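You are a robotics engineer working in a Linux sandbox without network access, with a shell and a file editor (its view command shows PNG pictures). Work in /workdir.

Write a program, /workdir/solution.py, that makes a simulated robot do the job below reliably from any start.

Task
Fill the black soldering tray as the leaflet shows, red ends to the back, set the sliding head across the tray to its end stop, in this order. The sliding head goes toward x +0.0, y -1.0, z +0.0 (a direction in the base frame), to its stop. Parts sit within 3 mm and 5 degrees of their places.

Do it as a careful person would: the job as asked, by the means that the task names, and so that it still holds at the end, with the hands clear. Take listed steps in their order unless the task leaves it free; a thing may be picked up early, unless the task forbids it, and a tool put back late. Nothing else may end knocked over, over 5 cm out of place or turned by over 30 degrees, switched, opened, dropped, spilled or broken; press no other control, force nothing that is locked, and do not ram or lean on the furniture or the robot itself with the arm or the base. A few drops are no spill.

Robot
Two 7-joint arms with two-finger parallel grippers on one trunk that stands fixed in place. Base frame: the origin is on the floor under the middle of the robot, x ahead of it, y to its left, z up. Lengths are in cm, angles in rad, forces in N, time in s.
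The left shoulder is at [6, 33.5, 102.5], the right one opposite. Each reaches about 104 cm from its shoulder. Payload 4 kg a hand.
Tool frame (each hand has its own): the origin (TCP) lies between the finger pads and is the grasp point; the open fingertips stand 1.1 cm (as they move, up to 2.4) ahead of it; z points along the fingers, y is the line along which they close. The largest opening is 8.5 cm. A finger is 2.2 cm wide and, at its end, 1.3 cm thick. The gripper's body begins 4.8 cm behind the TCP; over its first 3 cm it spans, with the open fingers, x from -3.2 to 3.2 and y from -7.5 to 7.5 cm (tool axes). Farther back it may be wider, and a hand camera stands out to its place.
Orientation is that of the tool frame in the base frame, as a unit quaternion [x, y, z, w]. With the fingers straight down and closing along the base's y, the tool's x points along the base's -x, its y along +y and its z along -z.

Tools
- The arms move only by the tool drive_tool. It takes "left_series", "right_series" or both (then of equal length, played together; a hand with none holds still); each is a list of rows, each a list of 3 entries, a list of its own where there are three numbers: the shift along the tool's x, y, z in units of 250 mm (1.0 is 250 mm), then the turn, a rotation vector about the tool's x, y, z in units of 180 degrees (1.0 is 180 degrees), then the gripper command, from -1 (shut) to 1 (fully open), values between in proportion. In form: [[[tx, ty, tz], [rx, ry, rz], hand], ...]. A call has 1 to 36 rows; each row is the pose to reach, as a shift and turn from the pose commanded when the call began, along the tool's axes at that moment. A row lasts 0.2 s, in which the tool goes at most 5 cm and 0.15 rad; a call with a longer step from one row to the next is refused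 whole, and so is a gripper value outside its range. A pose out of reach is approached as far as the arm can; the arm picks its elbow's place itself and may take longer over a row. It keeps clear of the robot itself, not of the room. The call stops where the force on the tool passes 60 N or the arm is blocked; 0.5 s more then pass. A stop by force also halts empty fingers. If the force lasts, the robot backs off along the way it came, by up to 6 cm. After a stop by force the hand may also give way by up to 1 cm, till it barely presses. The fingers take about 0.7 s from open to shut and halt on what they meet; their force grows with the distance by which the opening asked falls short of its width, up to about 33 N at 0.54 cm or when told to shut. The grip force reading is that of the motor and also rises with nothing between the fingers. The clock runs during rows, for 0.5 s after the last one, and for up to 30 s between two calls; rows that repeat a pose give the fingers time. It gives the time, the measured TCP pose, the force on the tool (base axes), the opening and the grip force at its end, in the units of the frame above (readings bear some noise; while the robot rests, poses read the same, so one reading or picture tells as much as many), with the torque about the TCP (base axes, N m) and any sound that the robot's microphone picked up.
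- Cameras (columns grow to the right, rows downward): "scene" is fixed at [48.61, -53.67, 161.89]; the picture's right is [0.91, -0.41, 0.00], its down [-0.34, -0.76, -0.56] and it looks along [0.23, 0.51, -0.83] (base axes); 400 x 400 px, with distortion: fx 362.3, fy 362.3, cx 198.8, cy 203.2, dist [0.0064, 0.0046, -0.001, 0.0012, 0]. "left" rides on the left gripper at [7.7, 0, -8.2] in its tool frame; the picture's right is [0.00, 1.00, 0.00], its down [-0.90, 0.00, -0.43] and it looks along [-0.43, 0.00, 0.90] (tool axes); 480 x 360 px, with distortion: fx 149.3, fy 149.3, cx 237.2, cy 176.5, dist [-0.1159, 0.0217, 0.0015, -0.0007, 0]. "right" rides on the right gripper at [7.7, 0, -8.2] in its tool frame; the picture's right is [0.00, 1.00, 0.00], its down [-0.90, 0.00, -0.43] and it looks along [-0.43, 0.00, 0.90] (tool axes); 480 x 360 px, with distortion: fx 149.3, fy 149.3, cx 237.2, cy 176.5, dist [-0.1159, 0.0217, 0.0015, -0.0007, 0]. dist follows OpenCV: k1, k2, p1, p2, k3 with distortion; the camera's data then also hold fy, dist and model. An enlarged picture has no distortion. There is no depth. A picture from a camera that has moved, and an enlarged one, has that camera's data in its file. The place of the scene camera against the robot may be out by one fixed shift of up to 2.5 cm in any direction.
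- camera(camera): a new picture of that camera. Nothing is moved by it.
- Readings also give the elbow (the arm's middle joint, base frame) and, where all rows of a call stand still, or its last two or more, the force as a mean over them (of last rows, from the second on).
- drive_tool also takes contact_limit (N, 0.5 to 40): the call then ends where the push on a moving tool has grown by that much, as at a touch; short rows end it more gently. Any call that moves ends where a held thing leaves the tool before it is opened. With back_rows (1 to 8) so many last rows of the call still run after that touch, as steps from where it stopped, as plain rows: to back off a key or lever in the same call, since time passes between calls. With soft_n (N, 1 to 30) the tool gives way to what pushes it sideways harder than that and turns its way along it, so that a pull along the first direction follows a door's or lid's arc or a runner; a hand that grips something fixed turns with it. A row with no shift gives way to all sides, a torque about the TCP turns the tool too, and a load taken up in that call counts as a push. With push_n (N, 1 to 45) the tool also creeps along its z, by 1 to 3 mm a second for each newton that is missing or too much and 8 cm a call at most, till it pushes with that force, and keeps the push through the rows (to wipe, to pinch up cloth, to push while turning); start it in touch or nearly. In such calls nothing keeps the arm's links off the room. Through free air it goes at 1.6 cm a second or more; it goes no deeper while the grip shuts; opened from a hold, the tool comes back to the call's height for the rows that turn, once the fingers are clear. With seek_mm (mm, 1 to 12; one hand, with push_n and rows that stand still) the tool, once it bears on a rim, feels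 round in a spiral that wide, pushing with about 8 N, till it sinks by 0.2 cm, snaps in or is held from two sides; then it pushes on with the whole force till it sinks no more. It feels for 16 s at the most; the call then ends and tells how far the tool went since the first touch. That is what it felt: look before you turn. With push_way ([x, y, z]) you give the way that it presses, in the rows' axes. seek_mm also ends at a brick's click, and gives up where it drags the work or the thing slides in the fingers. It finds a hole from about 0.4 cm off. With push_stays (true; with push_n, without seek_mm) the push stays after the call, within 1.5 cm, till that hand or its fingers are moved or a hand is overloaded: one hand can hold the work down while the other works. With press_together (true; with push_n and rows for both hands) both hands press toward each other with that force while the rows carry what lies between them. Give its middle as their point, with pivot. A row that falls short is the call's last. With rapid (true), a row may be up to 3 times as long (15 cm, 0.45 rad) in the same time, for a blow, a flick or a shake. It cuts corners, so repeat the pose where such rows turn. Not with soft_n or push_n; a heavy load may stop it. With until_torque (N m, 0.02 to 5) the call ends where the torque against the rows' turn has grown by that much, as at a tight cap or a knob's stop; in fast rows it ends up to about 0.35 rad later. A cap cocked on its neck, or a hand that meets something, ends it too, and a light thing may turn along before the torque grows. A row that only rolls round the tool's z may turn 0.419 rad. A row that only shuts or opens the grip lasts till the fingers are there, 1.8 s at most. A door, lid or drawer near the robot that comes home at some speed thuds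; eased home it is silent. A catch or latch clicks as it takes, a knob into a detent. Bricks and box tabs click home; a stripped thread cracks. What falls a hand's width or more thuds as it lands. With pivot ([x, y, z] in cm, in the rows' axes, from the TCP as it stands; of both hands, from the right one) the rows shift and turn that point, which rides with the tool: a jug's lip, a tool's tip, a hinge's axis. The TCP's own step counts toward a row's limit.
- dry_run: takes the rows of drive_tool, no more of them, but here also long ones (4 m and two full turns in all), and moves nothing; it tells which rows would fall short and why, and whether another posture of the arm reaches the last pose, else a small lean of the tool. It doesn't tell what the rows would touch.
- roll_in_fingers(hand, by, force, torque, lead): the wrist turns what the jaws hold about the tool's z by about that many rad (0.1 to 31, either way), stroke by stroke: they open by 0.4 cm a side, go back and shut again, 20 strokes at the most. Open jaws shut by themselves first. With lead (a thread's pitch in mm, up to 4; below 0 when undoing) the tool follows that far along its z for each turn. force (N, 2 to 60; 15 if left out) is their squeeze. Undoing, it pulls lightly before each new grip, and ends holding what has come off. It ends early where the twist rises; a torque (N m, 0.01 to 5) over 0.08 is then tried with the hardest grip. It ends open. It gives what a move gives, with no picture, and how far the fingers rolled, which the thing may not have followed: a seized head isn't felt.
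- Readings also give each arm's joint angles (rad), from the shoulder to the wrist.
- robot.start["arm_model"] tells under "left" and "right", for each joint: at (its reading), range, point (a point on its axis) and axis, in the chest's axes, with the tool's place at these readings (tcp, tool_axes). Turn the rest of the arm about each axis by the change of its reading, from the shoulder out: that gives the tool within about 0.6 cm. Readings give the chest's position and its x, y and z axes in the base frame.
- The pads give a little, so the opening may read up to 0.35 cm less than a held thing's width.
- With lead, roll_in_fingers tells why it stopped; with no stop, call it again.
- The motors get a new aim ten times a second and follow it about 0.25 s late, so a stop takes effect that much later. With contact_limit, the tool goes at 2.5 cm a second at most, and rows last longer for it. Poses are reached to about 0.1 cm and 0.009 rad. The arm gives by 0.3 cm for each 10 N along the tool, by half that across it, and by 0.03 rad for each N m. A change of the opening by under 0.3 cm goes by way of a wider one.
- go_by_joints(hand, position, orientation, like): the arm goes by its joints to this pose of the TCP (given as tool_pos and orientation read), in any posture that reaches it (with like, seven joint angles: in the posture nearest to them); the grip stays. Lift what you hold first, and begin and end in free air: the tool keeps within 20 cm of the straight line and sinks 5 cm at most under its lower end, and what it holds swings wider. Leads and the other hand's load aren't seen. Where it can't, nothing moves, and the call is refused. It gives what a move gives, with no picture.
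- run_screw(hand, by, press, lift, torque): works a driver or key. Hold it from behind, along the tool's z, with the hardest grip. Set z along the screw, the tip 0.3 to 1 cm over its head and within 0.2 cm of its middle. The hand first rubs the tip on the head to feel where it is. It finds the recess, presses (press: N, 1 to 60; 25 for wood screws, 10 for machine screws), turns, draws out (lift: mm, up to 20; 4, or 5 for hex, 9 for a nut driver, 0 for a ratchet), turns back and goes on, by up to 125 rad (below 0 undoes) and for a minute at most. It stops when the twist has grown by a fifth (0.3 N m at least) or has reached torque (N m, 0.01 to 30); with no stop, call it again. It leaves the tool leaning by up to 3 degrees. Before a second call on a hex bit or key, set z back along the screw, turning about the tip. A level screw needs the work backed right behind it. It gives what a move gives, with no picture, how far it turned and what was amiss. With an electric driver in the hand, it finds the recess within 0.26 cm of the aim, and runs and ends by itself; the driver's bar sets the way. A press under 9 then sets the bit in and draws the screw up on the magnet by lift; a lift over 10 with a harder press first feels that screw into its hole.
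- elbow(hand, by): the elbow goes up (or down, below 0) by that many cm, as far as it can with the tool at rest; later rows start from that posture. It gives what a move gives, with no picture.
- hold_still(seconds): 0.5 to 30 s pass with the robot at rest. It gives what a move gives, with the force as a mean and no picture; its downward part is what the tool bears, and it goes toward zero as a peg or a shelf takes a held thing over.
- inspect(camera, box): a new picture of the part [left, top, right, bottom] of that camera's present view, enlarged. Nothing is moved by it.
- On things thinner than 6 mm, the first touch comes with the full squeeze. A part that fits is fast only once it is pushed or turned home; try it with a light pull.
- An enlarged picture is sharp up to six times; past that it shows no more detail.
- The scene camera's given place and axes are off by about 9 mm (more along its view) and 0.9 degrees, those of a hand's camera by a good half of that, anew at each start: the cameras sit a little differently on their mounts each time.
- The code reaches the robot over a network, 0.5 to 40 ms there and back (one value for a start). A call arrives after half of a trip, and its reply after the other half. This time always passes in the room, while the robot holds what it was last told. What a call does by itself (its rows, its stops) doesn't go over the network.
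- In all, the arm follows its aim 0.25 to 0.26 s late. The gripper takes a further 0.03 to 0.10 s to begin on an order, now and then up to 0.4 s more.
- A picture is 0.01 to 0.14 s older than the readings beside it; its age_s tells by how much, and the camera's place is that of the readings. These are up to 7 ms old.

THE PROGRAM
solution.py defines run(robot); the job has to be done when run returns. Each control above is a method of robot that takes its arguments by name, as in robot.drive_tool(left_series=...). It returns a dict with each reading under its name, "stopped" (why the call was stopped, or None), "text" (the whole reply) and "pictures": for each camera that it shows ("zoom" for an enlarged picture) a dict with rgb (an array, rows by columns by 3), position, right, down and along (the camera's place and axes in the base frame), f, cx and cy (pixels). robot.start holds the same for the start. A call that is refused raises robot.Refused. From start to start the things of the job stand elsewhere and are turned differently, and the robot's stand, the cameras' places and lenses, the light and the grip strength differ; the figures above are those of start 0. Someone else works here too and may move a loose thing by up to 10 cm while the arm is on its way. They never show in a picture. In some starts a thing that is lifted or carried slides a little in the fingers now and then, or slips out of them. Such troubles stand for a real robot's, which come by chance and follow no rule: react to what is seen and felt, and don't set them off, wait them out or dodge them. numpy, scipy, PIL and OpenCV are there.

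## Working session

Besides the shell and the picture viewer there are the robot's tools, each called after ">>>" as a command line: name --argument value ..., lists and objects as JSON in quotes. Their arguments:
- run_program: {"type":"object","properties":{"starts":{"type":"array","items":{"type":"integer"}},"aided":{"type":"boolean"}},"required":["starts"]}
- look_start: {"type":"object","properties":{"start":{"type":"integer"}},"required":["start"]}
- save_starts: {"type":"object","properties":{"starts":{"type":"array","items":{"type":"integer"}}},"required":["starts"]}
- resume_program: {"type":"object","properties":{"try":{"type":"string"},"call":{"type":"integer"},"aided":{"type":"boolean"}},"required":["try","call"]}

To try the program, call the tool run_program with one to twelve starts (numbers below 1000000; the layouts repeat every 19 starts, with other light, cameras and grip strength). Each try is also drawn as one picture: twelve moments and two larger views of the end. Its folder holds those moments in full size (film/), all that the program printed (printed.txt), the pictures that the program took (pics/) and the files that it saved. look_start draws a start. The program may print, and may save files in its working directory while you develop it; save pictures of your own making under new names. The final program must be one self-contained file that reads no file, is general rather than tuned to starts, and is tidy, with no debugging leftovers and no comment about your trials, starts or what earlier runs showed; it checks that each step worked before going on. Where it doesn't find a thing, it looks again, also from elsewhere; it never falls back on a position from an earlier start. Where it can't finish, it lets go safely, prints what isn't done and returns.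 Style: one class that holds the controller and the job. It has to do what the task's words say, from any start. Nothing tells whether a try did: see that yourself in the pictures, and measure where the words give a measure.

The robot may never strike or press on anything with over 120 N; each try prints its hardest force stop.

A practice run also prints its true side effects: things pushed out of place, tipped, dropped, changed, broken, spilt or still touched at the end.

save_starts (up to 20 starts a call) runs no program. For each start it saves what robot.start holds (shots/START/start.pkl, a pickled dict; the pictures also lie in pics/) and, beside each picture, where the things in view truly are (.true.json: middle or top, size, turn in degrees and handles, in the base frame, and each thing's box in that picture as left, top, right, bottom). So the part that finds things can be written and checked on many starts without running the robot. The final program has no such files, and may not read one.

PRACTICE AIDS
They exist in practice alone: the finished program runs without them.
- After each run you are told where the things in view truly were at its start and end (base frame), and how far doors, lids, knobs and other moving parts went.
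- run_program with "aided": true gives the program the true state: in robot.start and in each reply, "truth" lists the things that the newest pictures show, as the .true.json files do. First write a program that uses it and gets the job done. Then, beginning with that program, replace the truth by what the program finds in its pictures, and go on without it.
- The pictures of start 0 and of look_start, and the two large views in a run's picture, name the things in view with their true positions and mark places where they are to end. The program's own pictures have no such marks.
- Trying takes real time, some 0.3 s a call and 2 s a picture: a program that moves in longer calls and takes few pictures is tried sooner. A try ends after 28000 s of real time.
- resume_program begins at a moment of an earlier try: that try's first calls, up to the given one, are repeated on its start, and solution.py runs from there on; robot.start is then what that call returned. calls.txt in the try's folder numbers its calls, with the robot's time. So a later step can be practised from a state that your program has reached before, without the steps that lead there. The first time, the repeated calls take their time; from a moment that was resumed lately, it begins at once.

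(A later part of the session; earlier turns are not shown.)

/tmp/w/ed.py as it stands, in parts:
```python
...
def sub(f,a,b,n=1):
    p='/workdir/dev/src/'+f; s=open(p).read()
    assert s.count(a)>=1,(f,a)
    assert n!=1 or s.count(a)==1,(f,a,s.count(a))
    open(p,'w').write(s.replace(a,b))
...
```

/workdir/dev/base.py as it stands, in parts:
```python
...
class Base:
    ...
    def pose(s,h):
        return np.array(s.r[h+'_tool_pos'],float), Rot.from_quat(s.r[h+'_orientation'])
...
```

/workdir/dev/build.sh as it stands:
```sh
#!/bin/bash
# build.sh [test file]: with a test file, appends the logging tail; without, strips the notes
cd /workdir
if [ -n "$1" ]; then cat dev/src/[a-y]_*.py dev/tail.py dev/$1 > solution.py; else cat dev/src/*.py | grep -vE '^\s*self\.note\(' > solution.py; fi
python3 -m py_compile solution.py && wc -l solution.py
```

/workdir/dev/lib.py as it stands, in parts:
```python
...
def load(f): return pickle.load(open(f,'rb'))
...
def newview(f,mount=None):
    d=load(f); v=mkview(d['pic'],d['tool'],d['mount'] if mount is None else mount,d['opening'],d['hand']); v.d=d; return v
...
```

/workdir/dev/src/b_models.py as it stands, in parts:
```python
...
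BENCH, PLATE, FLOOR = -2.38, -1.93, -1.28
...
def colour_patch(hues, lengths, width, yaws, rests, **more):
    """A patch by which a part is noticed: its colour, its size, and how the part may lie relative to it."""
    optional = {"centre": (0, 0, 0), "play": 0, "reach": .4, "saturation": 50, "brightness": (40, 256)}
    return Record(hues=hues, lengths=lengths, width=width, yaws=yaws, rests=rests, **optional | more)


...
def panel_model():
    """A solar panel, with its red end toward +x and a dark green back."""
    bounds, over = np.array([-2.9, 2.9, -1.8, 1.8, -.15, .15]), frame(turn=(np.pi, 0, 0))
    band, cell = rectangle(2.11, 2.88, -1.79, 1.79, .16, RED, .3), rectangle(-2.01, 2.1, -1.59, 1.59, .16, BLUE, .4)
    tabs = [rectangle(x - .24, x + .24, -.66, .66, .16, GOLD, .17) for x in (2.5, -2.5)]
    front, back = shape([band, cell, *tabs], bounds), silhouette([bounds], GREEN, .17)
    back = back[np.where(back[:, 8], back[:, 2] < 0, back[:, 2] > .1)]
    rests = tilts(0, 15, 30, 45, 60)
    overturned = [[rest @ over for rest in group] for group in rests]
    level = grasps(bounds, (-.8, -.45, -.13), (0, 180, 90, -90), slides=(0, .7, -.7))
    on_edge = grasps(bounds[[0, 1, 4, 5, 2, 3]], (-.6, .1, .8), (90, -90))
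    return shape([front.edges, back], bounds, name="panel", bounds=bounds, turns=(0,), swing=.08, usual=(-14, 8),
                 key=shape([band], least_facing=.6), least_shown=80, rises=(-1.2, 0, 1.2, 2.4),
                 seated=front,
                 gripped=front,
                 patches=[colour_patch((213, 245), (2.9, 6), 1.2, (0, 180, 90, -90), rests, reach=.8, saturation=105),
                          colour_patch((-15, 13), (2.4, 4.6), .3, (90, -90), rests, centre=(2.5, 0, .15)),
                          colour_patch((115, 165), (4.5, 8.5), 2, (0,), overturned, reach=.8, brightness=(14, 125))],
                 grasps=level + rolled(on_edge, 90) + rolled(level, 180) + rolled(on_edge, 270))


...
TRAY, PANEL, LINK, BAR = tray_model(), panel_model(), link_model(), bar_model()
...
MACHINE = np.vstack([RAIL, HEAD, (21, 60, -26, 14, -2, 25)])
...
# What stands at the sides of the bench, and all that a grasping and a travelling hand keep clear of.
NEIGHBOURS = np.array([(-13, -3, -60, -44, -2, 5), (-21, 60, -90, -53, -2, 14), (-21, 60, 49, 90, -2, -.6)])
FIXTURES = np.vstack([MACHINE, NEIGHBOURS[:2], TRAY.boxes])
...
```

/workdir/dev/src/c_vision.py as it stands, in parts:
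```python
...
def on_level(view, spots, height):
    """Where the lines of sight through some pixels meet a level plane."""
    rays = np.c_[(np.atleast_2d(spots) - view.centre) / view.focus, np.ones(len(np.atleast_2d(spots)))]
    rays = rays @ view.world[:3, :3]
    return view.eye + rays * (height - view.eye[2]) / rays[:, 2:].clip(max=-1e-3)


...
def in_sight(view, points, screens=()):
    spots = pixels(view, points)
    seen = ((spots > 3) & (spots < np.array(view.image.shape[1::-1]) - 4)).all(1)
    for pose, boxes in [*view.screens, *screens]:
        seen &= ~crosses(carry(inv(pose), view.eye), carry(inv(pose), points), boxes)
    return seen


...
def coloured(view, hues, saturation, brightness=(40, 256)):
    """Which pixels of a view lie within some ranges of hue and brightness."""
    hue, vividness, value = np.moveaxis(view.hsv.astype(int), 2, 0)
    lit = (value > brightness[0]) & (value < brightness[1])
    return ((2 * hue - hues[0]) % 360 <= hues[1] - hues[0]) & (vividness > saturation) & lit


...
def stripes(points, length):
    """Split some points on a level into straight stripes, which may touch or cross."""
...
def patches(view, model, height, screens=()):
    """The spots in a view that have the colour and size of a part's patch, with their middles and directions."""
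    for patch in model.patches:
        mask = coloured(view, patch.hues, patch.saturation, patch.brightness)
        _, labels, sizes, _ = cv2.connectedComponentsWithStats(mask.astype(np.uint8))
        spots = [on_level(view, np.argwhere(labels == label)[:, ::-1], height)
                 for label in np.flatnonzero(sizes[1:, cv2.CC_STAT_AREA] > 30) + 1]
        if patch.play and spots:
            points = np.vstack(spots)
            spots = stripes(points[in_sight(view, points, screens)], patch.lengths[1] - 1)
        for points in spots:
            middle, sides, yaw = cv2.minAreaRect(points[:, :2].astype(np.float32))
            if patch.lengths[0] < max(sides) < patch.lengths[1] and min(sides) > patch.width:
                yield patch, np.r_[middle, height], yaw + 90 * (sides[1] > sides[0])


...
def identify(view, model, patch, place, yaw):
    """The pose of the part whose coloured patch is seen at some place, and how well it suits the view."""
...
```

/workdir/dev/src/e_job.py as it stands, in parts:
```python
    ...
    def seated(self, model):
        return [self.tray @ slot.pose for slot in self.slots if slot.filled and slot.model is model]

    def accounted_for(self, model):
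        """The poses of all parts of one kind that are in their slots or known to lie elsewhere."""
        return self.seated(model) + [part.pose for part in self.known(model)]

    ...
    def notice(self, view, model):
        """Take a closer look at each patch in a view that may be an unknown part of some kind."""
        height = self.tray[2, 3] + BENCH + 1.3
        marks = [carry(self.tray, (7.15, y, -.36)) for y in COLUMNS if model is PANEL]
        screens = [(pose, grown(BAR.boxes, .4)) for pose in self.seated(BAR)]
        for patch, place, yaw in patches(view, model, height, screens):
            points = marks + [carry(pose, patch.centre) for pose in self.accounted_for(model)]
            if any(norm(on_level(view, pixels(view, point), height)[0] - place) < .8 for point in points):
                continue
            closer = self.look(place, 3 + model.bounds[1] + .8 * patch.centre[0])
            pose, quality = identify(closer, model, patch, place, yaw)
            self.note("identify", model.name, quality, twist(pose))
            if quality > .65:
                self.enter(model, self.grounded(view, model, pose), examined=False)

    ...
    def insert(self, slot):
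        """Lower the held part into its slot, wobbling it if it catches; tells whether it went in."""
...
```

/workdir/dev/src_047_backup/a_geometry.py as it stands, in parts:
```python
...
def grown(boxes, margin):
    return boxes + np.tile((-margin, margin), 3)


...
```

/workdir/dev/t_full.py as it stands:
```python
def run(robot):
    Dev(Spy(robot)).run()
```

View /tmp/w/a.png

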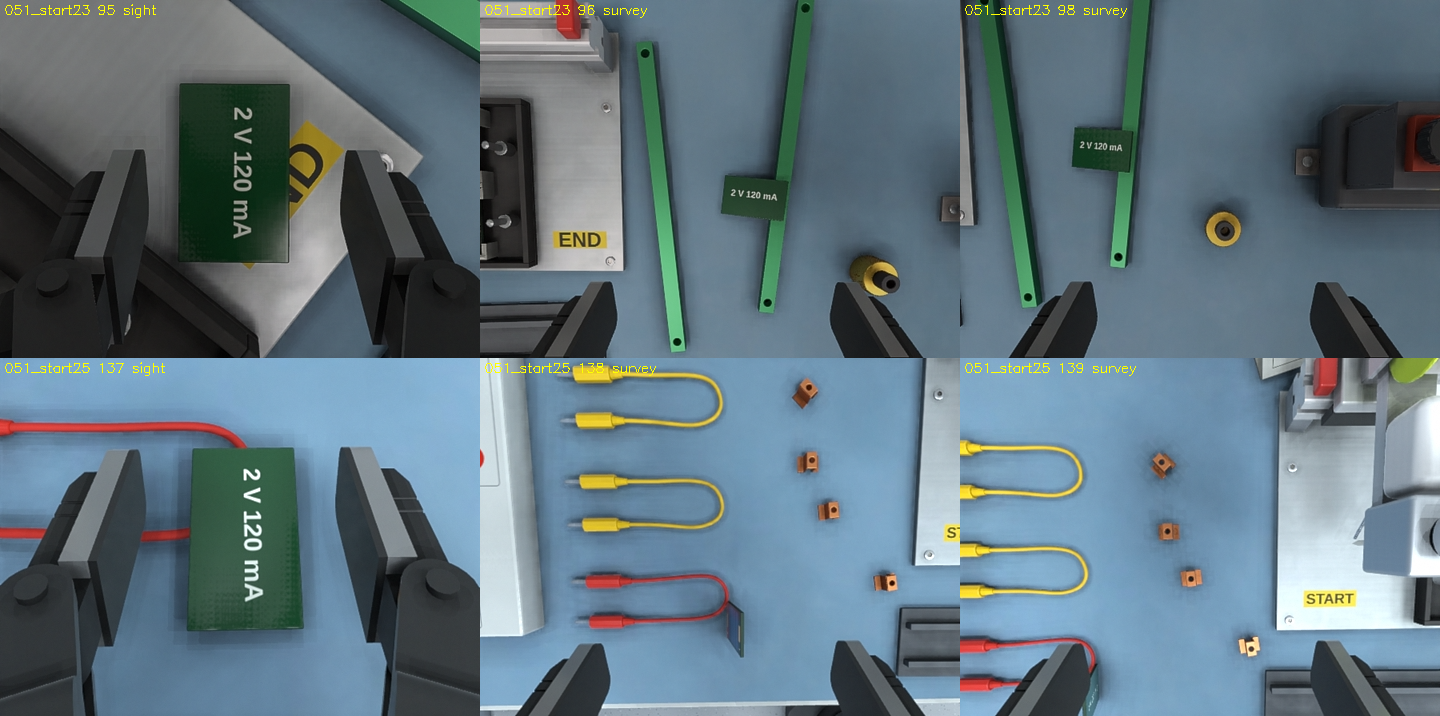

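```bash
cd /workdir; cat > /tmp/w/e66.py <<'E'
import sys; sys.path.insert(0,'/tmp/w')
from ed import *
sub('b_models.py','(-21, 60, 49, 90, -2, -.6)])','(-21, 60, 44, 90, -2, -1.8)])')
sub('c_vision.py','''        mask = coloured(view, patch.hues, patch.saturation, patch.brightness)
''','''        mask = coloured(view, patch.hues, patch.saturation, patch.brightness)
        mask[mask] = in_sight(view, on_level(view, np.argwhere(mask)[:, ::-1], height), screens)
''')
sub('c_vision.py','''            points = np.vstack(spots)
            spots = stripes(points[in_sight(view, points, screens)], patch.lengths[1] - 1)
''','''            spots = stripes(np.vstack(spots), patch.lengths[1] - 1)
''')
sub('e_job.py','''        screens = [(pose, grown(BAR.boxes, .4)) for pose in self.seated(BAR)]
        for patch, place, yaw in patches(view, model, height, screens):
''','''        bars = self.accounted_for(BAR) if model is PANEL else self.seated(BAR)
        for patch, place, yaw in patches(view, model, height, [(bar, grown(BAR.boxes, .4)) for bar in bars]):
''')
sub('b_models.py','colour_patch((115, 165), (4.5, 8.5), 2, (0,), overturned,','colour_patch((115, 165), (3.4, 8.5), 2, (0, 90), overturned,')
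E
python3 /tmp/w/e66.py; cat > /tmp/w/d5.py <<'E'
exec(open('/workdir/dev/lib.py').read())
st=load(sorted(glob.glob('/workdir/runs/051_start23/state*.pkl'),key=lambda f:int(f.split('state')[-1][:-4]))[-1])
bars=[p for n,p in st['loose'] if n=='bar']; print([b[:3,3] for b in bars])
for k in (96,98,99,101,117):
    v=newview(f'/workdir/runs/051_start23/v{k:03d}.pkl'); v.screens.append((v.d['tray'],MACHINE)); h=v.d['tray'][2,3]+BENCH+1.3
    t0=time.time(); P=list(patches(v,PANEL,h,[(b,grown(BAR.boxes,.4)) for b in bars])); t=time.time()-t0
    for patch,place,yw in P:
        if place[1]<-30: pose,q=identify(v,PANEL,patch,place,yw); print(k,patch.hues,place,q,pose[:3,3],pose[2,2])
    print(k,len(P),round(t,2))
E
python3 /tmp/w/d5.py
```

```text
[array([ 72.784, -39.789,  74.546]), array([ 68.941, -28.617,  74.555])]
96 (115, 165) [ 69.556 -36.353  75.289] 0.7363636363636363 [ 69.455 -37.183  74.899] -0.9980377891514006
96 1 0.11
98 (115, 165) [ 69.715 -36.55   75.289] 0.782608695652174 [ 69.692 -36.654  75.412] -0.8254913943961164
98 1 0.14
99 (115, 165) [ 69.265 -36.356  75.289] 0.8363636363636363 [ 69.051 -37.15   75.506] -0.9769499205293849
99 1 0.11
101 (115, 165) [ 70.163 -36.408  75.289] 0.6 [ 69.819 -37.204  75.762] -0.9752767138482953
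101 1 0.08
117 (115, 165) [ 69.582 -36.35   75.289] 0.8 [ 69.46  -37.129  75.703] -0.9638436382564655
117 1 0.13
```

```bash
cd /workdir; dev/build.sh t_full.py; cp -r dev/src dev/src_052_backup
```

```text
1632 solution.py
```

>>> run_program --starts '[123,124,125,126,127,128,129,130,131,132]'

```text
start 123: the program ran to its end; ended at 725 s after 305 calls; force stops 0; side effects: none; picture: runs/052_start123/film.png
truly, at the start (base frame, cm): red-ended solar panel middle [56.8, 30.9, 75.5], turned 177.0 degrees; red-ended solar panel middle [56.5, 24.2, 75.5], turned 179.0 degrees; red-ended solar panel middle [56.1, 17.5, 75.5], turned -2.0 degrees; red-ended solar panel middle [55.8, 10.8, 75.5], turned 176.0 degrees; red-ended solar panel middle [55.5, 4.2, 75.5], turned -4.0 degrees; red-ended solar panel middle [55.1, -2.5, 75.5], turned 177.0 degrees; red-ended solar panel middle [54.8, -9.2, 75.5], turned 175.0 degrees; red-ended solar panel middle [54.5, -15.9, 75.5], turned -3.0 degrees; copper link middle [66.0, 34.9, 74.7], turned 8.0 degrees; copper link middle [70.6, 31.7, 74.7], turned 19.0 degrees; copper link middle [84.6, 29.6, 74.7], turned 16.0 degrees; copper link middle [76.7, 31.3, 74.7], turned -1.0 degrees; hold-down bar middle [66.5, -29.3, 74.6], turned -2.0 degrees; hold-down bar middle [75.1, -38.1, 74.6], turned 23.0 degrees; sliding head middle [76.1, 21.0, 85.6], slid to 0.0 (shut 0.0, open 41.0); long panel board middle [55.6, 7.5, 74.7], turned -93.0 degrees
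truly, at the end (base frame, cm): red-ended solar panel middle [67.3, 1.1, 76.1], turned -180.0 degrees; red-ended solar panel middle [67.4, -5.1, 76.1], turned 180.0 degrees; red-ended solar panel middle [67.3, 7.2, 76.1], turned -180.0 degrees; red-ended solar panel middle [73.7, 7.2, 76.1], turned 180.0 degrees; red-ended solar panel middle [67.4, -11.4, 76.1], turned -180.0 degrees; red-ended solar panel middle [73.7, 1.1, 76.1], turned 180.0 degrees; red-ended solar panel middle [73.7, -5.1, 76.1], turned -180.0 degrees; red-ended solar panel middle [73.7, -11.4, 76.1], turned -180.0 degrees; copper link middle [70.5, -5.1, 77.0], turned -90.0 degrees; copper link middle [70.5, 1.0, 77.0], turned -90.0 degrees; copper link middle [70.5, -11.4, 77.0], turned -90.0 degrees; copper link middle [70.6, 7.3, 77.0], turned -90.0 degrees; hold-down bar middle [73.6, -2.1, 76.9], turned -90.0 degrees; hold-down bar middle [67.3, -2.1, 76.9], turned 90.0 degrees; sliding head middle [76.1, -20.0, 85.6], slid to 41.0 (shut 0.0, open 41.0); red test lead middle [59.5, 47.8, 74.3]
truly, parts that move: sliding head slides from 0 (shut) to 410 (open) mm: 0 at the start, 0 to 410 on the way, 410 at the end
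Done: the tray is filled and the head stands at its stop.

start 124: the program ran to its end; ended at 905 s after 338 calls; force stops 0; side effects: none; picture: runs/052_start124/film.png
truly, at the start (base frame, cm): red-ended solar panel middle [57.7, 33.8, 75.5], turned 179.0 degrees; red-ended solar panel middle [57.6, 27.1, 75.5], turned -179.0 degrees; red-ended solar panel middle [57.5, 20.4, 75.5], turned 0.0 degrees; red-ended solar panel middle [57.4, 13.7, 75.5], turned 178.0 degrees; red-ended solar panel middle [57.3, 7.0, 75.5], turned -2.0 degrees; red-ended solar panel middle [57.3, 0.3, 75.5], turned 179.0 degrees; red-ended solar panel middle [57.2, -6.4, 75.5], turned 177.0 degrees; red-ended solar panel middle [57.1, -13.1, 75.5], turned -1.0 degrees; copper link middle [63.7, 33.4, 74.7], turned -12.0 degrees; copper link middle [64.3, 28.6, 74.7], turned 13.0 degrees; copper link middle [86.4, 28.9, 74.7], turned 23.0 degrees; copper link middle [77.9, 32.9, 74.7], turned 31.0 degrees; hold-down bar middle [73.8, -29.1, 74.6], turned 8.0 degrees; hold-down bar middle [74.8, -36.9, 74.6], turned 9.0 degrees; sliding head middle [76.1, 21.0, 85.6], slid to 0.0 (shut 0.0, open 41.0); red test lead middle [59.5, 47.8, 74.3]
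truly, at the end (base frame, cm): red-ended solar panel middle [67.4, 1.1, 76.1], turned -180.0 degrees; red-ended solar panel middle [67.4, -5.1, 76.1], turned 180.0 degrees; red-ended solar panel middle [67.4, 7.3, 76.1], turned 180.0 degrees; red-ended solar panel middle [73.6, 7.2, 76.1], turned 180.0 degrees; red-ended solar panel middle [67.3, -11.3, 76.1], turned 180.0 degrees; red-ended solar panel middle [73.6, 1.1, 76.1], turned -180.0 degrees; red-ended solar panel middle [73.7, -5.1, 76.1], turned -180.0 degrees; red-ended solar panel middle [73.6, -11.2, 76.1], turned -180.0 degrees; copper link middle [70.5, 1.1, 77.0], turned -90.0 degrees; copper link middle [70.5, 7.3, 77.0], turned 90.0 degrees; copper link middle [70.5, -11.3, 77.0], turned -90.0 degrees; copper link middle [70.5, -5.1, 77.0], turned -90.0 degrees; hold-down bar middle [73.7, -1.9, 76.9], turned 90.0 degrees; hold-down bar middle [67.4, -2.1, 76.9], turned 90.0 degrees; sliding head middle [76.1, -20.0, 85.6], slid to 41.0 (shut 0.0, open 41.0); red test lead middle [59.5, 47.8, 74.3]
truly, parts that move: sliding head slides from 0 (shut) to 410 (open) mm: 0 at the start, 0 to 410 on the way, 410 at the end
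Done: the tray is filled and the head stands at its stop.

start 125: the program ran to its end; ended at 711 s after 301 calls; force stops 0; side effects: none; picture: runs/052_start125/film.png
truly, at the start (base frame, cm): red-ended solar panel middle [56.6, 31.5, 75.5], turned -180.0 degrees; red-ended solar panel middle [56.6, 24.8, 75.5], turned -178.0 degrees; red-ended solar panel middle [56.7, 18.1, 75.5], turned 1.0 degrees; red-ended solar panel middle [56.7, 11.4, 75.5], turned 179.0 degrees; red-ended solar panel middle [56.8, 4.7, 75.5], turned -1.0 degrees; red-ended solar panel middle [56.8, -2.0, 75.5], turned -180.0 degrees; red-ended solar panel middle [56.9, -8.7, 75.5], turned 178.0 degrees; red-ended solar panel middle [57.0, -15.4, 75.5], turned 0.0 degrees; copper link middle [70.2, 36.0, 74.7], turned -21.0 degrees; copper link middle [69.9, 30.4, 74.7], turned -2.0 degrees; copper link middle [93.8, 24.6, 74.7], turned 18.0 degrees; hold-down bar middle [69.8, -29.3, 74.6], turned -9.0 degrees; hold-down bar middle [68.9, -36.3, 74.6], turned -5.0 degrees; sliding head middle [76.1, 21.0, 85.6], slid to 0.0 (shut 0.0, open 41.0); long panel board middle [56.8, 8.0, 74.7], turned -90.0 degrees
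truly, at the end (base frame, cm): red-ended solar panel middle [67.3, 1.1, 76.1], turned -180.0 degrees; red-ended solar panel middle [67.3, -5.1, 76.1], turned 180.0 degrees; red-ended solar panel middle [67.4, 7.3, 76.1], turned 180.0 degrees; red-ended solar panel middle [73.6, 7.3, 76.1], turned 180.0 degrees; red-ended solar panel middle [67.3, -11.3, 76.1], turned 180.0 degrees; red-ended solar panel middle [73.7, 1.1, 76.1], turned 180.0 degrees; red-ended solar panel middle [73.6, -5.1, 76.1], turned -180.0 degrees; red-ended solar panel middle [73.7, -11.3, 76.1], turned -180.0 degrees; copper link middle [70.4, 1.1, 77.0], turned -90.0 degrees; copper link middle [70.5, 7.3, 77.0], turned -89.0 degrees; copper link middle [70.5, -5.1, 77.0], turned -89.0 degrees; copper link middle [70.5, -11.3, 77.0], turned -90.0 degrees; hold-down bar middle [73.7, -2.1, 76.9], turned -90.0 degrees; hold-down bar middle [67.3, -1.9, 76.9], turned -90.0 degrees; sliding head middle [76.1, -20.0, 85.6], slid to 41.0 (shut 0.0, open 41.0); red test lead middle [59.5, 47.8, 74.3]
truly, parts that move: sliding head slides from 0 (shut) to 410 (open) mm: 0 at the start, 0 to 410 on the way, 410 at the end
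Done: the tray is filled and the head stands at its stop.

start 126: the program ran to its end; ended at 700 s after 306 calls; force stops 0; side effects: none; picture: runs/052_start126/film.png
truly, at the start (base frame, cm): red-ended solar panel middle [53.7, 26.2, 75.5], turned -177.0 degrees; red-ended solar panel middle [54.0, 19.5, 75.5], turned -175.0 degrees; red-ended solar panel middle [54.3, 12.8, 75.5], turned 4.0 degrees; red-ended solar panel middle [54.6, 6.1, 75.5], turned -178.0 degrees; red-ended solar panel middle [54.9, -0.6, 75.5], turned 2.0 degrees; red-ended solar panel middle [55.2, -7.3, 75.5], turned -177.0 degrees; red-ended solar panel middle [55.5, -14.0, 75.5], turned -179.0 degrees; red-ended solar panel middle [55.8, -20.6, 75.5], turned 3.0 degrees; copper link middle [63.0, 34.5, 74.7], turned -13.0 degrees; copper link middle [70.2, 33.9, 74.7], turned -29.0 degrees; copper link middle [85.2, 32.1, 74.7], turned 27.0 degrees; copper link middle [89.2, 24.4, 74.7], turned 36.0 degrees; hold-down bar middle [65.2, -28.0, 74.6], turned 2.0 degrees; hold-down bar middle [72.9, -38.7, 74.6], turned 18.0 degrees; sliding head middle [76.1, 21.0, 85.6], slid to 0.0 (shut 0.0, open 41.0); long panel board middle [54.8, 2.8, 74.7], turned -87.0 degrees
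truly, at the end (base frame, cm): red-ended solar panel middle [67.3, 1.1, 76.1], turned -180.0 degrees; red-ended solar panel middle [73.7, 1.1, 76.1], turned -180.0 degrees; red-ended solar panel middle [67.4, 7.2, 76.1], turned -180.0 degrees; red-ended solar panel middle [73.6, 7.3, 76.1], turned 180.0 degrees; red-ended solar panel middle [67.4, -5.1, 76.1], turned 180.0 degrees; red-ended solar panel middle [73.7, -5.1, 76.1], turned 180.0 degrees; red-ended solar panel middle [73.7, -11.3, 76.1], turned -180.0 degrees; red-ended solar panel middle [67.4, -11.4, 76.1], turned 180.0 degrees; copper link middle [70.4, 1.0, 77.0], turned -90.0 degrees; copper link middle [70.6, 7.3, 77.0], turned -90.0 degrees; copper link middle [70.5, -5.1, 77.0], turned -90.0 degrees; copper link middle [70.6, -11.3, 77.0], turned -90.0 degrees; hold-down bar middle [73.6, -2.0, 76.9], turned 90.0 degrees; hold-down bar middle [67.4, -2.1, 76.9], turned 90.0 degrees; sliding head middle [76.1, -20.0, 85.6], slid to 41.0 (shut 0.0, open 41.0); red test lead middle [59.5, 47.8, 74.3]
truly, parts that move: sliding head slides from 0 (shut) to 410 (open) mm: 0 at the start, 0 to 410 on the way, 410 at the end
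Done: the tray is filled and the head stands at its stop.

start 127: the program ran to its end; ended at 725 s after 316 calls; force stops 0; side effects: none; picture: runs/052_start127/film.png
truly, at the start (base frame, cm): red-ended solar panel middle [56.2, 23.6, 75.5], turned -180.0 degrees; red-ended solar panel middle [56.2, 16.9, 75.5], turned -178.0 degrees; red-ended solar panel middle [56.2, 10.2, 75.5], turned 1.0 degrees; red-ended solar panel middle [56.2, 3.5, 75.5], turned 179.0 degrees; red-ended solar panel middle [56.2, -3.2, 75.5], turned -1.0 degrees; red-ended solar panel middle [56.3, -9.9, 75.5], turned -180.0 degrees; red-ended solar panel middle [56.3, -16.6, 75.5], turned 178.0 degrees; red-ended solar panel middle [56.3, -23.3, 75.5], turned 0.0 degrees; copper link middle [66.5, 29.8, 74.7], turned 24.0 degrees; copper link middle [64.8, 35.9, 74.7], turned 11.0 degrees; copper link middle [71.8, 29.3, 74.7], turned -15.0 degrees; copper link middle [87.7, 31.4, 74.7], turned 4.0 degrees; hold-down bar middle [70.1, -29.9, 74.6], turned 0.0 degrees; hold-down bar middle [79.1, -39.0, 74.6], turned -21.0 degrees; sliding head middle [76.1, 21.0, 85.6], slid to 0.0 (shut 0.0, open 41.0); long panel board middle [56.2, 0.2, 74.7], turned -90.0 degrees
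truly, at the end (base frame, cm): red-ended solar panel middle [67.4, -5.1, 76.1], turned -180.0 degrees; red-ended solar panel middle [73.7, 1.1, 76.1], turned -180.0 degrees; red-ended solar panel middle [67.4, 1.0, 76.1], turned -180.0 degrees; red-ended solar panel middle [73.6, 7.3, 76.1], turned -180.0 degrees; red-ended solar panel middle [67.4, -11.3, 76.1], turned 180.0 degrees; red-ended solar panel middle [73.7, -5.1, 76.1], turned -180.0 degrees; red-ended solar panel middle [73.7, -11.3, 76.1], turned -180.0 degrees; red-ended solar panel middle [67.3, 7.3, 76.1], turned 179.0 degrees; copper link middle [70.5, 7.3, 77.0], turned 90.0 degrees; copper link middle [70.6, -11.3, 77.0], turned -90.0 degrees; copper link middle [70.5, 1.0, 77.0], turned -91.0 degrees; copper link middle [70.5, -5.2, 77.0], turned -90.0 degrees; hold-down bar middle [73.6, -2.1, 76.9], turned 90.0 degrees; hold-down bar middle [67.4, -1.9, 76.9], turned -90.0 degrees; sliding head middle [76.1, -20.0, 85.6], slid to 41.0 (shut 0.0, open 41.0); red test lead middle [59.5, 47.8, 74.3]
truly, parts that move: sliding head slides from 0 (shut) to 410 (open) mm: 0 at the start, 0 to 410 on the way, 410 at the end
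Done: the tray is filled and the head stands at its stop.

start 128: the program ran to its end; ended at 718 s after 297 calls; force stops 0; side effects: none; picture: runs/052_start128/film.png
truly, at the start (base frame, cm): red-ended solar panel middle [55.0, 33.5, 75.5], turned -178.0 degrees; red-ended solar panel middle [55.3, 26.8, 75.5], turned -176.0 degrees; red-ended solar panel middle [55.6, 20.1, 75.5], turned 3.0 degrees; red-ended solar panel middle [55.8, 13.4, 75.5], turned -179.0 degrees; red-ended solar panel middle [56.1, 6.7, 75.5], turned 1.0 degrees; red-ended solar panel middle [56.4, 0.0, 75.5], turned -178.0 degrees; red-ended solar panel middle [56.7, -6.7, 75.5], turned -180.0 degrees; red-ended solar panel middle [57.0, -13.4, 75.5], turned 2.0 degrees; copper link middle [65.3, 35.7, 74.7], turned -20.0 degrees; copper link middle [72.2, 35.7, 74.7], turned 42.0 degrees; copper link middle [76.5, 35.2, 74.7], turned 37.0 degrees; copper link middle [86.6, 29.5, 74.7], turned 14.0 degrees; hold-down bar middle [68.4, -28.8, 74.6], turned -7.0 degrees; hold-down bar middle [76.6, -38.9, 74.6], turned 21.0 degrees; sliding head middle [76.1, 21.0, 85.6], slid to 0.0 (shut 0.0, open 41.0); long panel board middle [56.0, 10.1, 74.7], turned -88.0 degrees
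truly, at the end (base frame, cm): red-ended solar panel middle [67.3, 1.1, 76.1], turned -180.0 degrees; red-ended solar panel middle [67.4, -5.1, 76.1], turned -180.0 degrees; red-ended solar panel middle [67.4, 7.3, 76.1], turned -180.0 degrees; red-ended solar panel middle [73.7, 7.3, 76.1], turned 180.0 degrees; red-ended solar panel middle [67.4, -11.2, 76.1], turned -180.0 degrees; red-ended solar panel middle [73.7, 1.1, 76.1], turned 180.0 degrees; red-ended solar panel middle [73.7, -5.1, 76.1], turned 180.0 degrees; red-ended solar panel middle [73.7, -11.3, 76.1], turned -180.0 degrees; copper link middle [70.6, 7.3, 77.0], turned -90.0 degrees; copper link middle [70.6, -11.3, 77.0], turned -90.0 degrees; copper link middle [70.4, 1.1, 77.0], turned -90.0 degrees; copper link middle [70.5, -5.2, 77.0], turned -90.0 degrees; hold-down bar middle [73.7, -2.1, 76.9], turned -90.0 degrees; hold-down bar middle [67.4, -2.0, 76.9], turned 90.0 degrees; sliding head middle [76.1, -20.0, 85.6], slid to 41.0 (shut 0.0, open 41.0); red test lead middle [59.5, 47.8, 74.3]
truly, parts that move: sliding head slides from 0 (shut) to 410 (open) mm: 0 at the start, 0 to 410 on the way, 410 at the end
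Done: the tray is filled and the head stands at its stop.

start 129: the program ran to its end; ended at 1546 s after 553 calls; force stops 0; side effects: none; picture: runs/052_start129/film.png
truly, at the start (base frame, cm): red-ended solar panel middle [53.5, 28.2, 75.5], turned -179.0 degrees; red-ended solar panel middle [53.6, 21.5, 75.5], turned -177.0 degrees; red-ended solar panel middle [53.7, 14.8, 75.5], turned 2.0 degrees; red-ended solar panel middle [53.8, 8.1, 75.5], turned 180.0 degrees; red-ended solar panel middle [53.8, 1.4, 75.5], turned 0.0 degrees; red-ended solar panel middle [53.9, -5.3, 75.5], turned -179.0 degrees; red-ended solar panel middle [54.0, -12.0, 75.5], turned 179.0 degrees; red-ended solar panel middle [54.1, -18.7, 75.5], turned 1.0 degrees; copper link middle [65.4, 29.5, 74.7], turned 23.0 degrees; copper link middle [60.7, 32.1, 74.7], turned 20.0 degrees; copper link middle [76.9, 36.5, 74.7], turned 12.0 degrees; copper link middle [92.9, 22.7, 74.7], turned -21.0 degrees; hold-down bar middle [72.5, -29.7, 74.6], turned 8.0 degrees; hold-down bar middle [77.1, -39.9, 74.6], turned 11.0 degrees; sliding head middle [76.1, 21.0, 85.6], slid to 0.0 (shut 0.0, open 41.0); long panel board middle [53.8, 4.7, 74.7], turned -89.0 degrees
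truly, at the end (base frame, cm): red-ended solar panel middle [67.3, 1.2, 76.1], turned 180.0 degrees; red-ended solar panel middle [67.3, -5.1, 76.1], turned 180.0 degrees; red-ended solar panel middle [67.3, 7.2, 76.1], turned -180.0 degrees; red-ended solar panel middle [73.7, 7.3, 76.1], turned 180.0 degrees; red-ended solar panel middle [67.3, -11.3, 76.1], turned 180.0 degrees; red-ended solar panel middle [73.6, 1.0, 76.1], turned 180.0 degrees; red-ended solar panel middle [73.7, -5.1, 76.1], turned 180.0 degrees; red-ended solar panel middle [73.7, -11.2, 76.1], turned 180.0 degrees; copper link middle [70.6, 7.4, 77.0], turned 90.0 degrees; copper link middle [70.4, -11.4, 77.0], turned 90.0 degrees; copper link middle [70.5, 1.1, 77.0], turned -90.0 degrees; copper link middle [70.5, -5.1, 77.0], turned -90.0 degrees; hold-down bar middle [73.7, -2.1, 76.9], turned 90.0 degrees; hold-down bar middle [67.3, -2.1, 76.9], turned 90.0 degrees; sliding head middle [76.1, -20.0, 85.6], slid to 41.0 (shut 0.0, open 41.0); red test lead middle [59.5, 47.8, 74.3]
truly, parts that move: sliding head slides from 0 (shut) to 410 (open) mm: 0 at the start, 0 to 410 on the way, 410 at the end
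Done: the tray is filled and the head stands at its stop.

start 130: the program ran to its end; ended at 740 s after 303 calls; force stops 0; side effects: none; picture: runs/052_start130/film.png
truly, at the start (base frame, cm): red-ended solar panel middle [53.6, 23.9, 75.5], turned -180.0 degrees; red-ended solar panel middle [53.7, 17.2, 75.5], turned -178.0 degrees; red-ended solar panel middle [53.7, 10.5, 75.5], turned 1.0 degrees; red-ended solar panel middle [53.7, 3.8, 75.5], turned 179.0 degrees; red-ended solar panel middle [53.7, -2.9, 75.5], turned -1.0 degrees; red-ended solar panel middle [53.8, -9.6, 75.5], turned -180.0 degrees; red-ended solar panel middle [53.8, -16.3, 75.5], turned 178.0 degrees; red-ended solar panel middle [53.8, -23.0, 75.5], turned 0.0 degrees; copper link middle [61.3, 32.8, 74.7], turned -33.0 degrees; copper link middle [69.5, 35.7, 74.7], turned 19.0 degrees; copper link middle [90.5, 23.1, 74.7], turned -10.0 degrees; hold-down bar middle [68.4, -31.6, 74.6], turned 1.0 degrees; hold-down bar middle [69.2, -39.9, 74.6], turned -9.0 degrees; sliding head middle [76.1, 21.0, 85.6], slid to 0.0 (shut 0.0, open 41.0); long panel board middle [53.7, 0.4, 74.7], turned -90.0 degrees
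truly, at the end (base frame, cm): red-ended solar panel middle [67.4, -5.1, 76.1], turned 180.0 degrees; red-ended solar panel middle [73.7, 1.0, 76.1], turned -180.0 degrees; red-ended solar panel middle [67.3, 1.1, 76.1], turned -180.0 degrees; red-ended solar panel middle [73.7, 7.2, 76.1], turned 180.0 degrees; red-ended solar panel middle [67.4, -11.3, 76.1], turned 180.0 degrees; red-ended solar panel middle [73.7, -5.1, 76.1], turned 180.0 degrees; red-ended solar panel middle [73.6, -11.3, 76.1], turned -180.0 degrees; red-ended solar panel middle [67.4, 7.4, 76.1], turned -180.0 degrees; copper link middle [70.6, 7.3, 77.0], turned -90.0 degrees; copper link middle [70.6, 1.2, 77.0], turned -90.0 degrees; copper link middle [70.4, -11.3, 77.0], turned -90.0 degrees; copper link middle [70.6, -5.1, 77.0], turned -90.0 degrees; hold-down bar middle [73.7, -2.1, 76.9], turned 90.0 degrees; hold-down bar middle [67.4, -2.0, 76.9], turned -90.0 degrees; sliding head middle [76.1, -20.0, 85.6], slid to 41.0 (shut 0.0, open 41.0); new brush middle [62.5, -48.0, 76.3], turned -90.0 degrees
truly, parts that move: sliding head slides from 0 (shut) to 410 (open) mm: 0 at the start, 0 to 410 on the way, 410 at the end
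Done: the tray is filled and the head stands at its stop.

start 131: the program ran to its end; ended at 777 s after 334 calls; force stops 0; side effects: none; picture: runs/052_start131/film.png
truly, at the start (base frame, cm): red-ended solar panel middle [56.6, 25.3, 75.5], turned 180.0 degrees; red-ended solar panel middle [56.6, 18.6, 75.5], turned -178.0 degrees; red-ended solar panel middle [56.5, 11.9, 75.5], turned 1.0 degrees; red-ended solar panel middle [56.5, 5.2, 75.5], turned 179.0 degrees; red-ended solar panel middle [56.4, -1.5, 75.5], turned -1.0 degrees; red-ended solar panel middle [56.4, -8.2, 75.5], turned 180.0 degrees; red-ended solar panel middle [56.3, -14.9, 75.5], turned 178.0 degrees; red-ended solar panel middle [56.3, -21.6, 75.5], turned 0.0 degrees; copper link middle [73.4, 37.7, 74.7], turned -5.0 degrees; copper link middle [70.7, 32.8, 74.7], turned 20.0 degrees; copper link middle [67.3, 29.3, 74.7], turned 1.0 degrees; copper link middle [88.1, 25.1, 74.7], turned 2.0 degrees; hold-down bar middle [68.8, -28.8, 74.6], turned -3.0 degrees; hold-down bar middle [78.5, -39.4, 74.6], turned 20.0 degrees; sliding head middle [76.1, 21.0, 85.6], slid to 0.0 (shut 0.0, open 41.0); red test lead middle [59.5, 47.8, 74.3]
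truly, at the end (base frame, cm): red-ended solar panel middle [67.4, 1.1, 76.1], turned -180.0 degrees; red-ended solar panel middle [73.6, 1.1, 76.1], turned 180.0 degrees; red-ended solar panel middle [67.3, 7.3, 76.1], turned 179.0 degrees; red-ended solar panel middle [73.7, 7.2, 76.1], turned 180.0 degrees; red-ended solar panel middle [67.3, -5.2, 76.1], turned -180.0 degrees; red-ended solar panel middle [73.7, -5.1, 76.1], turned -180.0 degrees; red-ended solar panel middle [73.6, -11.3, 76.1], turned -180.0 degrees; red-ended solar panel middle [67.3, -11.3, 76.1], turned -180.0 degrees; copper link middle [70.5, -5.1, 77.0], turned -90.0 degrees; copper link middle [70.5, 1.1, 77.0], turned -90.0 degrees; copper link middle [70.5, 7.2, 77.0], turned 90.0 degrees; copper link middle [70.6, -11.3, 77.0], turned -90.0 degrees; hold-down bar middle [73.6, -2.1, 76.9], turned -90.0 degrees; hold-down bar middle [67.4, -2.1, 76.9], turned 90.0 degrees; sliding head middle [76.1, -20.0, 85.6], slid to 41.0 (shut 0.0, open 41.0); red test lead middle [59.5, 47.8, 74.3]
truly, parts that move: sliding head slides from 0 (shut) to 410 (open) mm: 0 at the start, 0 to 410 on the way, 410 at the end
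Done: the tray is filled and the head stands at its stop.

start 132: the program ran to its end; ended at 729 s after 305 calls; force stops 0; side effects: none; picture: runs/052_start132/film.png
truly, at the start (base frame, cm): red-ended solar panel middle [54.5, 32.7, 75.5], turned -179.0 degrees; red-ended solar panel middle [54.7, 26.0, 75.5], turned -177.0 degrees; red-ended solar panel middle [54.8, 19.3, 75.5], turned 2.0 degrees; red-ended solar panel middle [55.0, 12.6, 75.5], turned -180.0 degrees; red-ended solar panel middle [55.1, 5.9, 75.5], turned 0.0 degrees; red-ended solar panel middle [55.3, -0.8, 75.5], turned -179.0 degrees; red-ended solar panel middle [55.4, -7.5, 75.5], turned 179.0 degrees; red-ended solar panel middle [55.6, -14.2, 75.5], turned 1.0 degrees; copper link middle [61.4, 30.2, 74.7], turned 2.0 degrees; copper link middle [75.8, 35.7, 74.7], turned -23.0 degrees; copper link middle [66.4, 32.4, 74.7], turned 1.0 degrees; copper link middle [73.6, 30.4, 74.7], turned 9.0 degrees; hold-down bar middle [71.7, -27.6, 74.6], turned -3.0 degrees; hold-down bar middle [81.1, -35.6, 74.6], turned 3.0 degrees; sliding head middle [76.1, 21.0, 85.6], slid to 0.0 (shut 0.0, open 41.0); long panel board middle [55.0, 9.3, 74.7], turned -89.0 degrees
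truly, at the end (base frame, cm): red-ended solar panel middle [67.4, 7.3, 76.1], turned -180.0 degrees; red-ended solar panel middle [67.4, 1.1, 76.1], turned 180.0 degrees; red-ended solar panel middle [67.4, -5.1, 76.1], turned -180.0 degrees; red-ended solar panel middle [73.7, 7.2, 76.1], turned 180.0 degrees; red-ended solar panel middle [67.4, -11.3, 76.1], turned 180.0 degrees; red-ended solar panel middle [73.7, 1.1, 76.1], turned 180.0 degrees; red-ended solar panel middle [73.7, -5.1, 76.1], turned 180.0 degrees; red-ended solar panel middle [73.7, -11.3, 76.1], turned 180.0 degrees; copper link middle [70.6, 7.2, 77.0], turned 90.0 degrees; copper link middle [70.5, -5.2, 77.0], turned -90.0 degrees; copper link middle [70.5, -11.3, 77.0], turned -90.0 degrees; copper link middle [70.5, 1.0, 77.0], turned -91.0 degrees; hold-down bar middle [73.7, -2.1, 76.9], turned 90.0 degrees; hold-down bar middle [67.4, -2.1, 76.9], turned 90.0 degrees; sliding head middle [76.1, -20.0, 85.6], slid to 41.0 (shut 0.0, open 41.0); red test lead middle [59.5, 47.8, 74.3]
truly, parts that move: sliding head slides from 0 (shut) to 410 (open) mm: 0 at the start, 0 to 410 on the way, 410 at the end
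Done: the tray is filled and the head stands at its stop.
```

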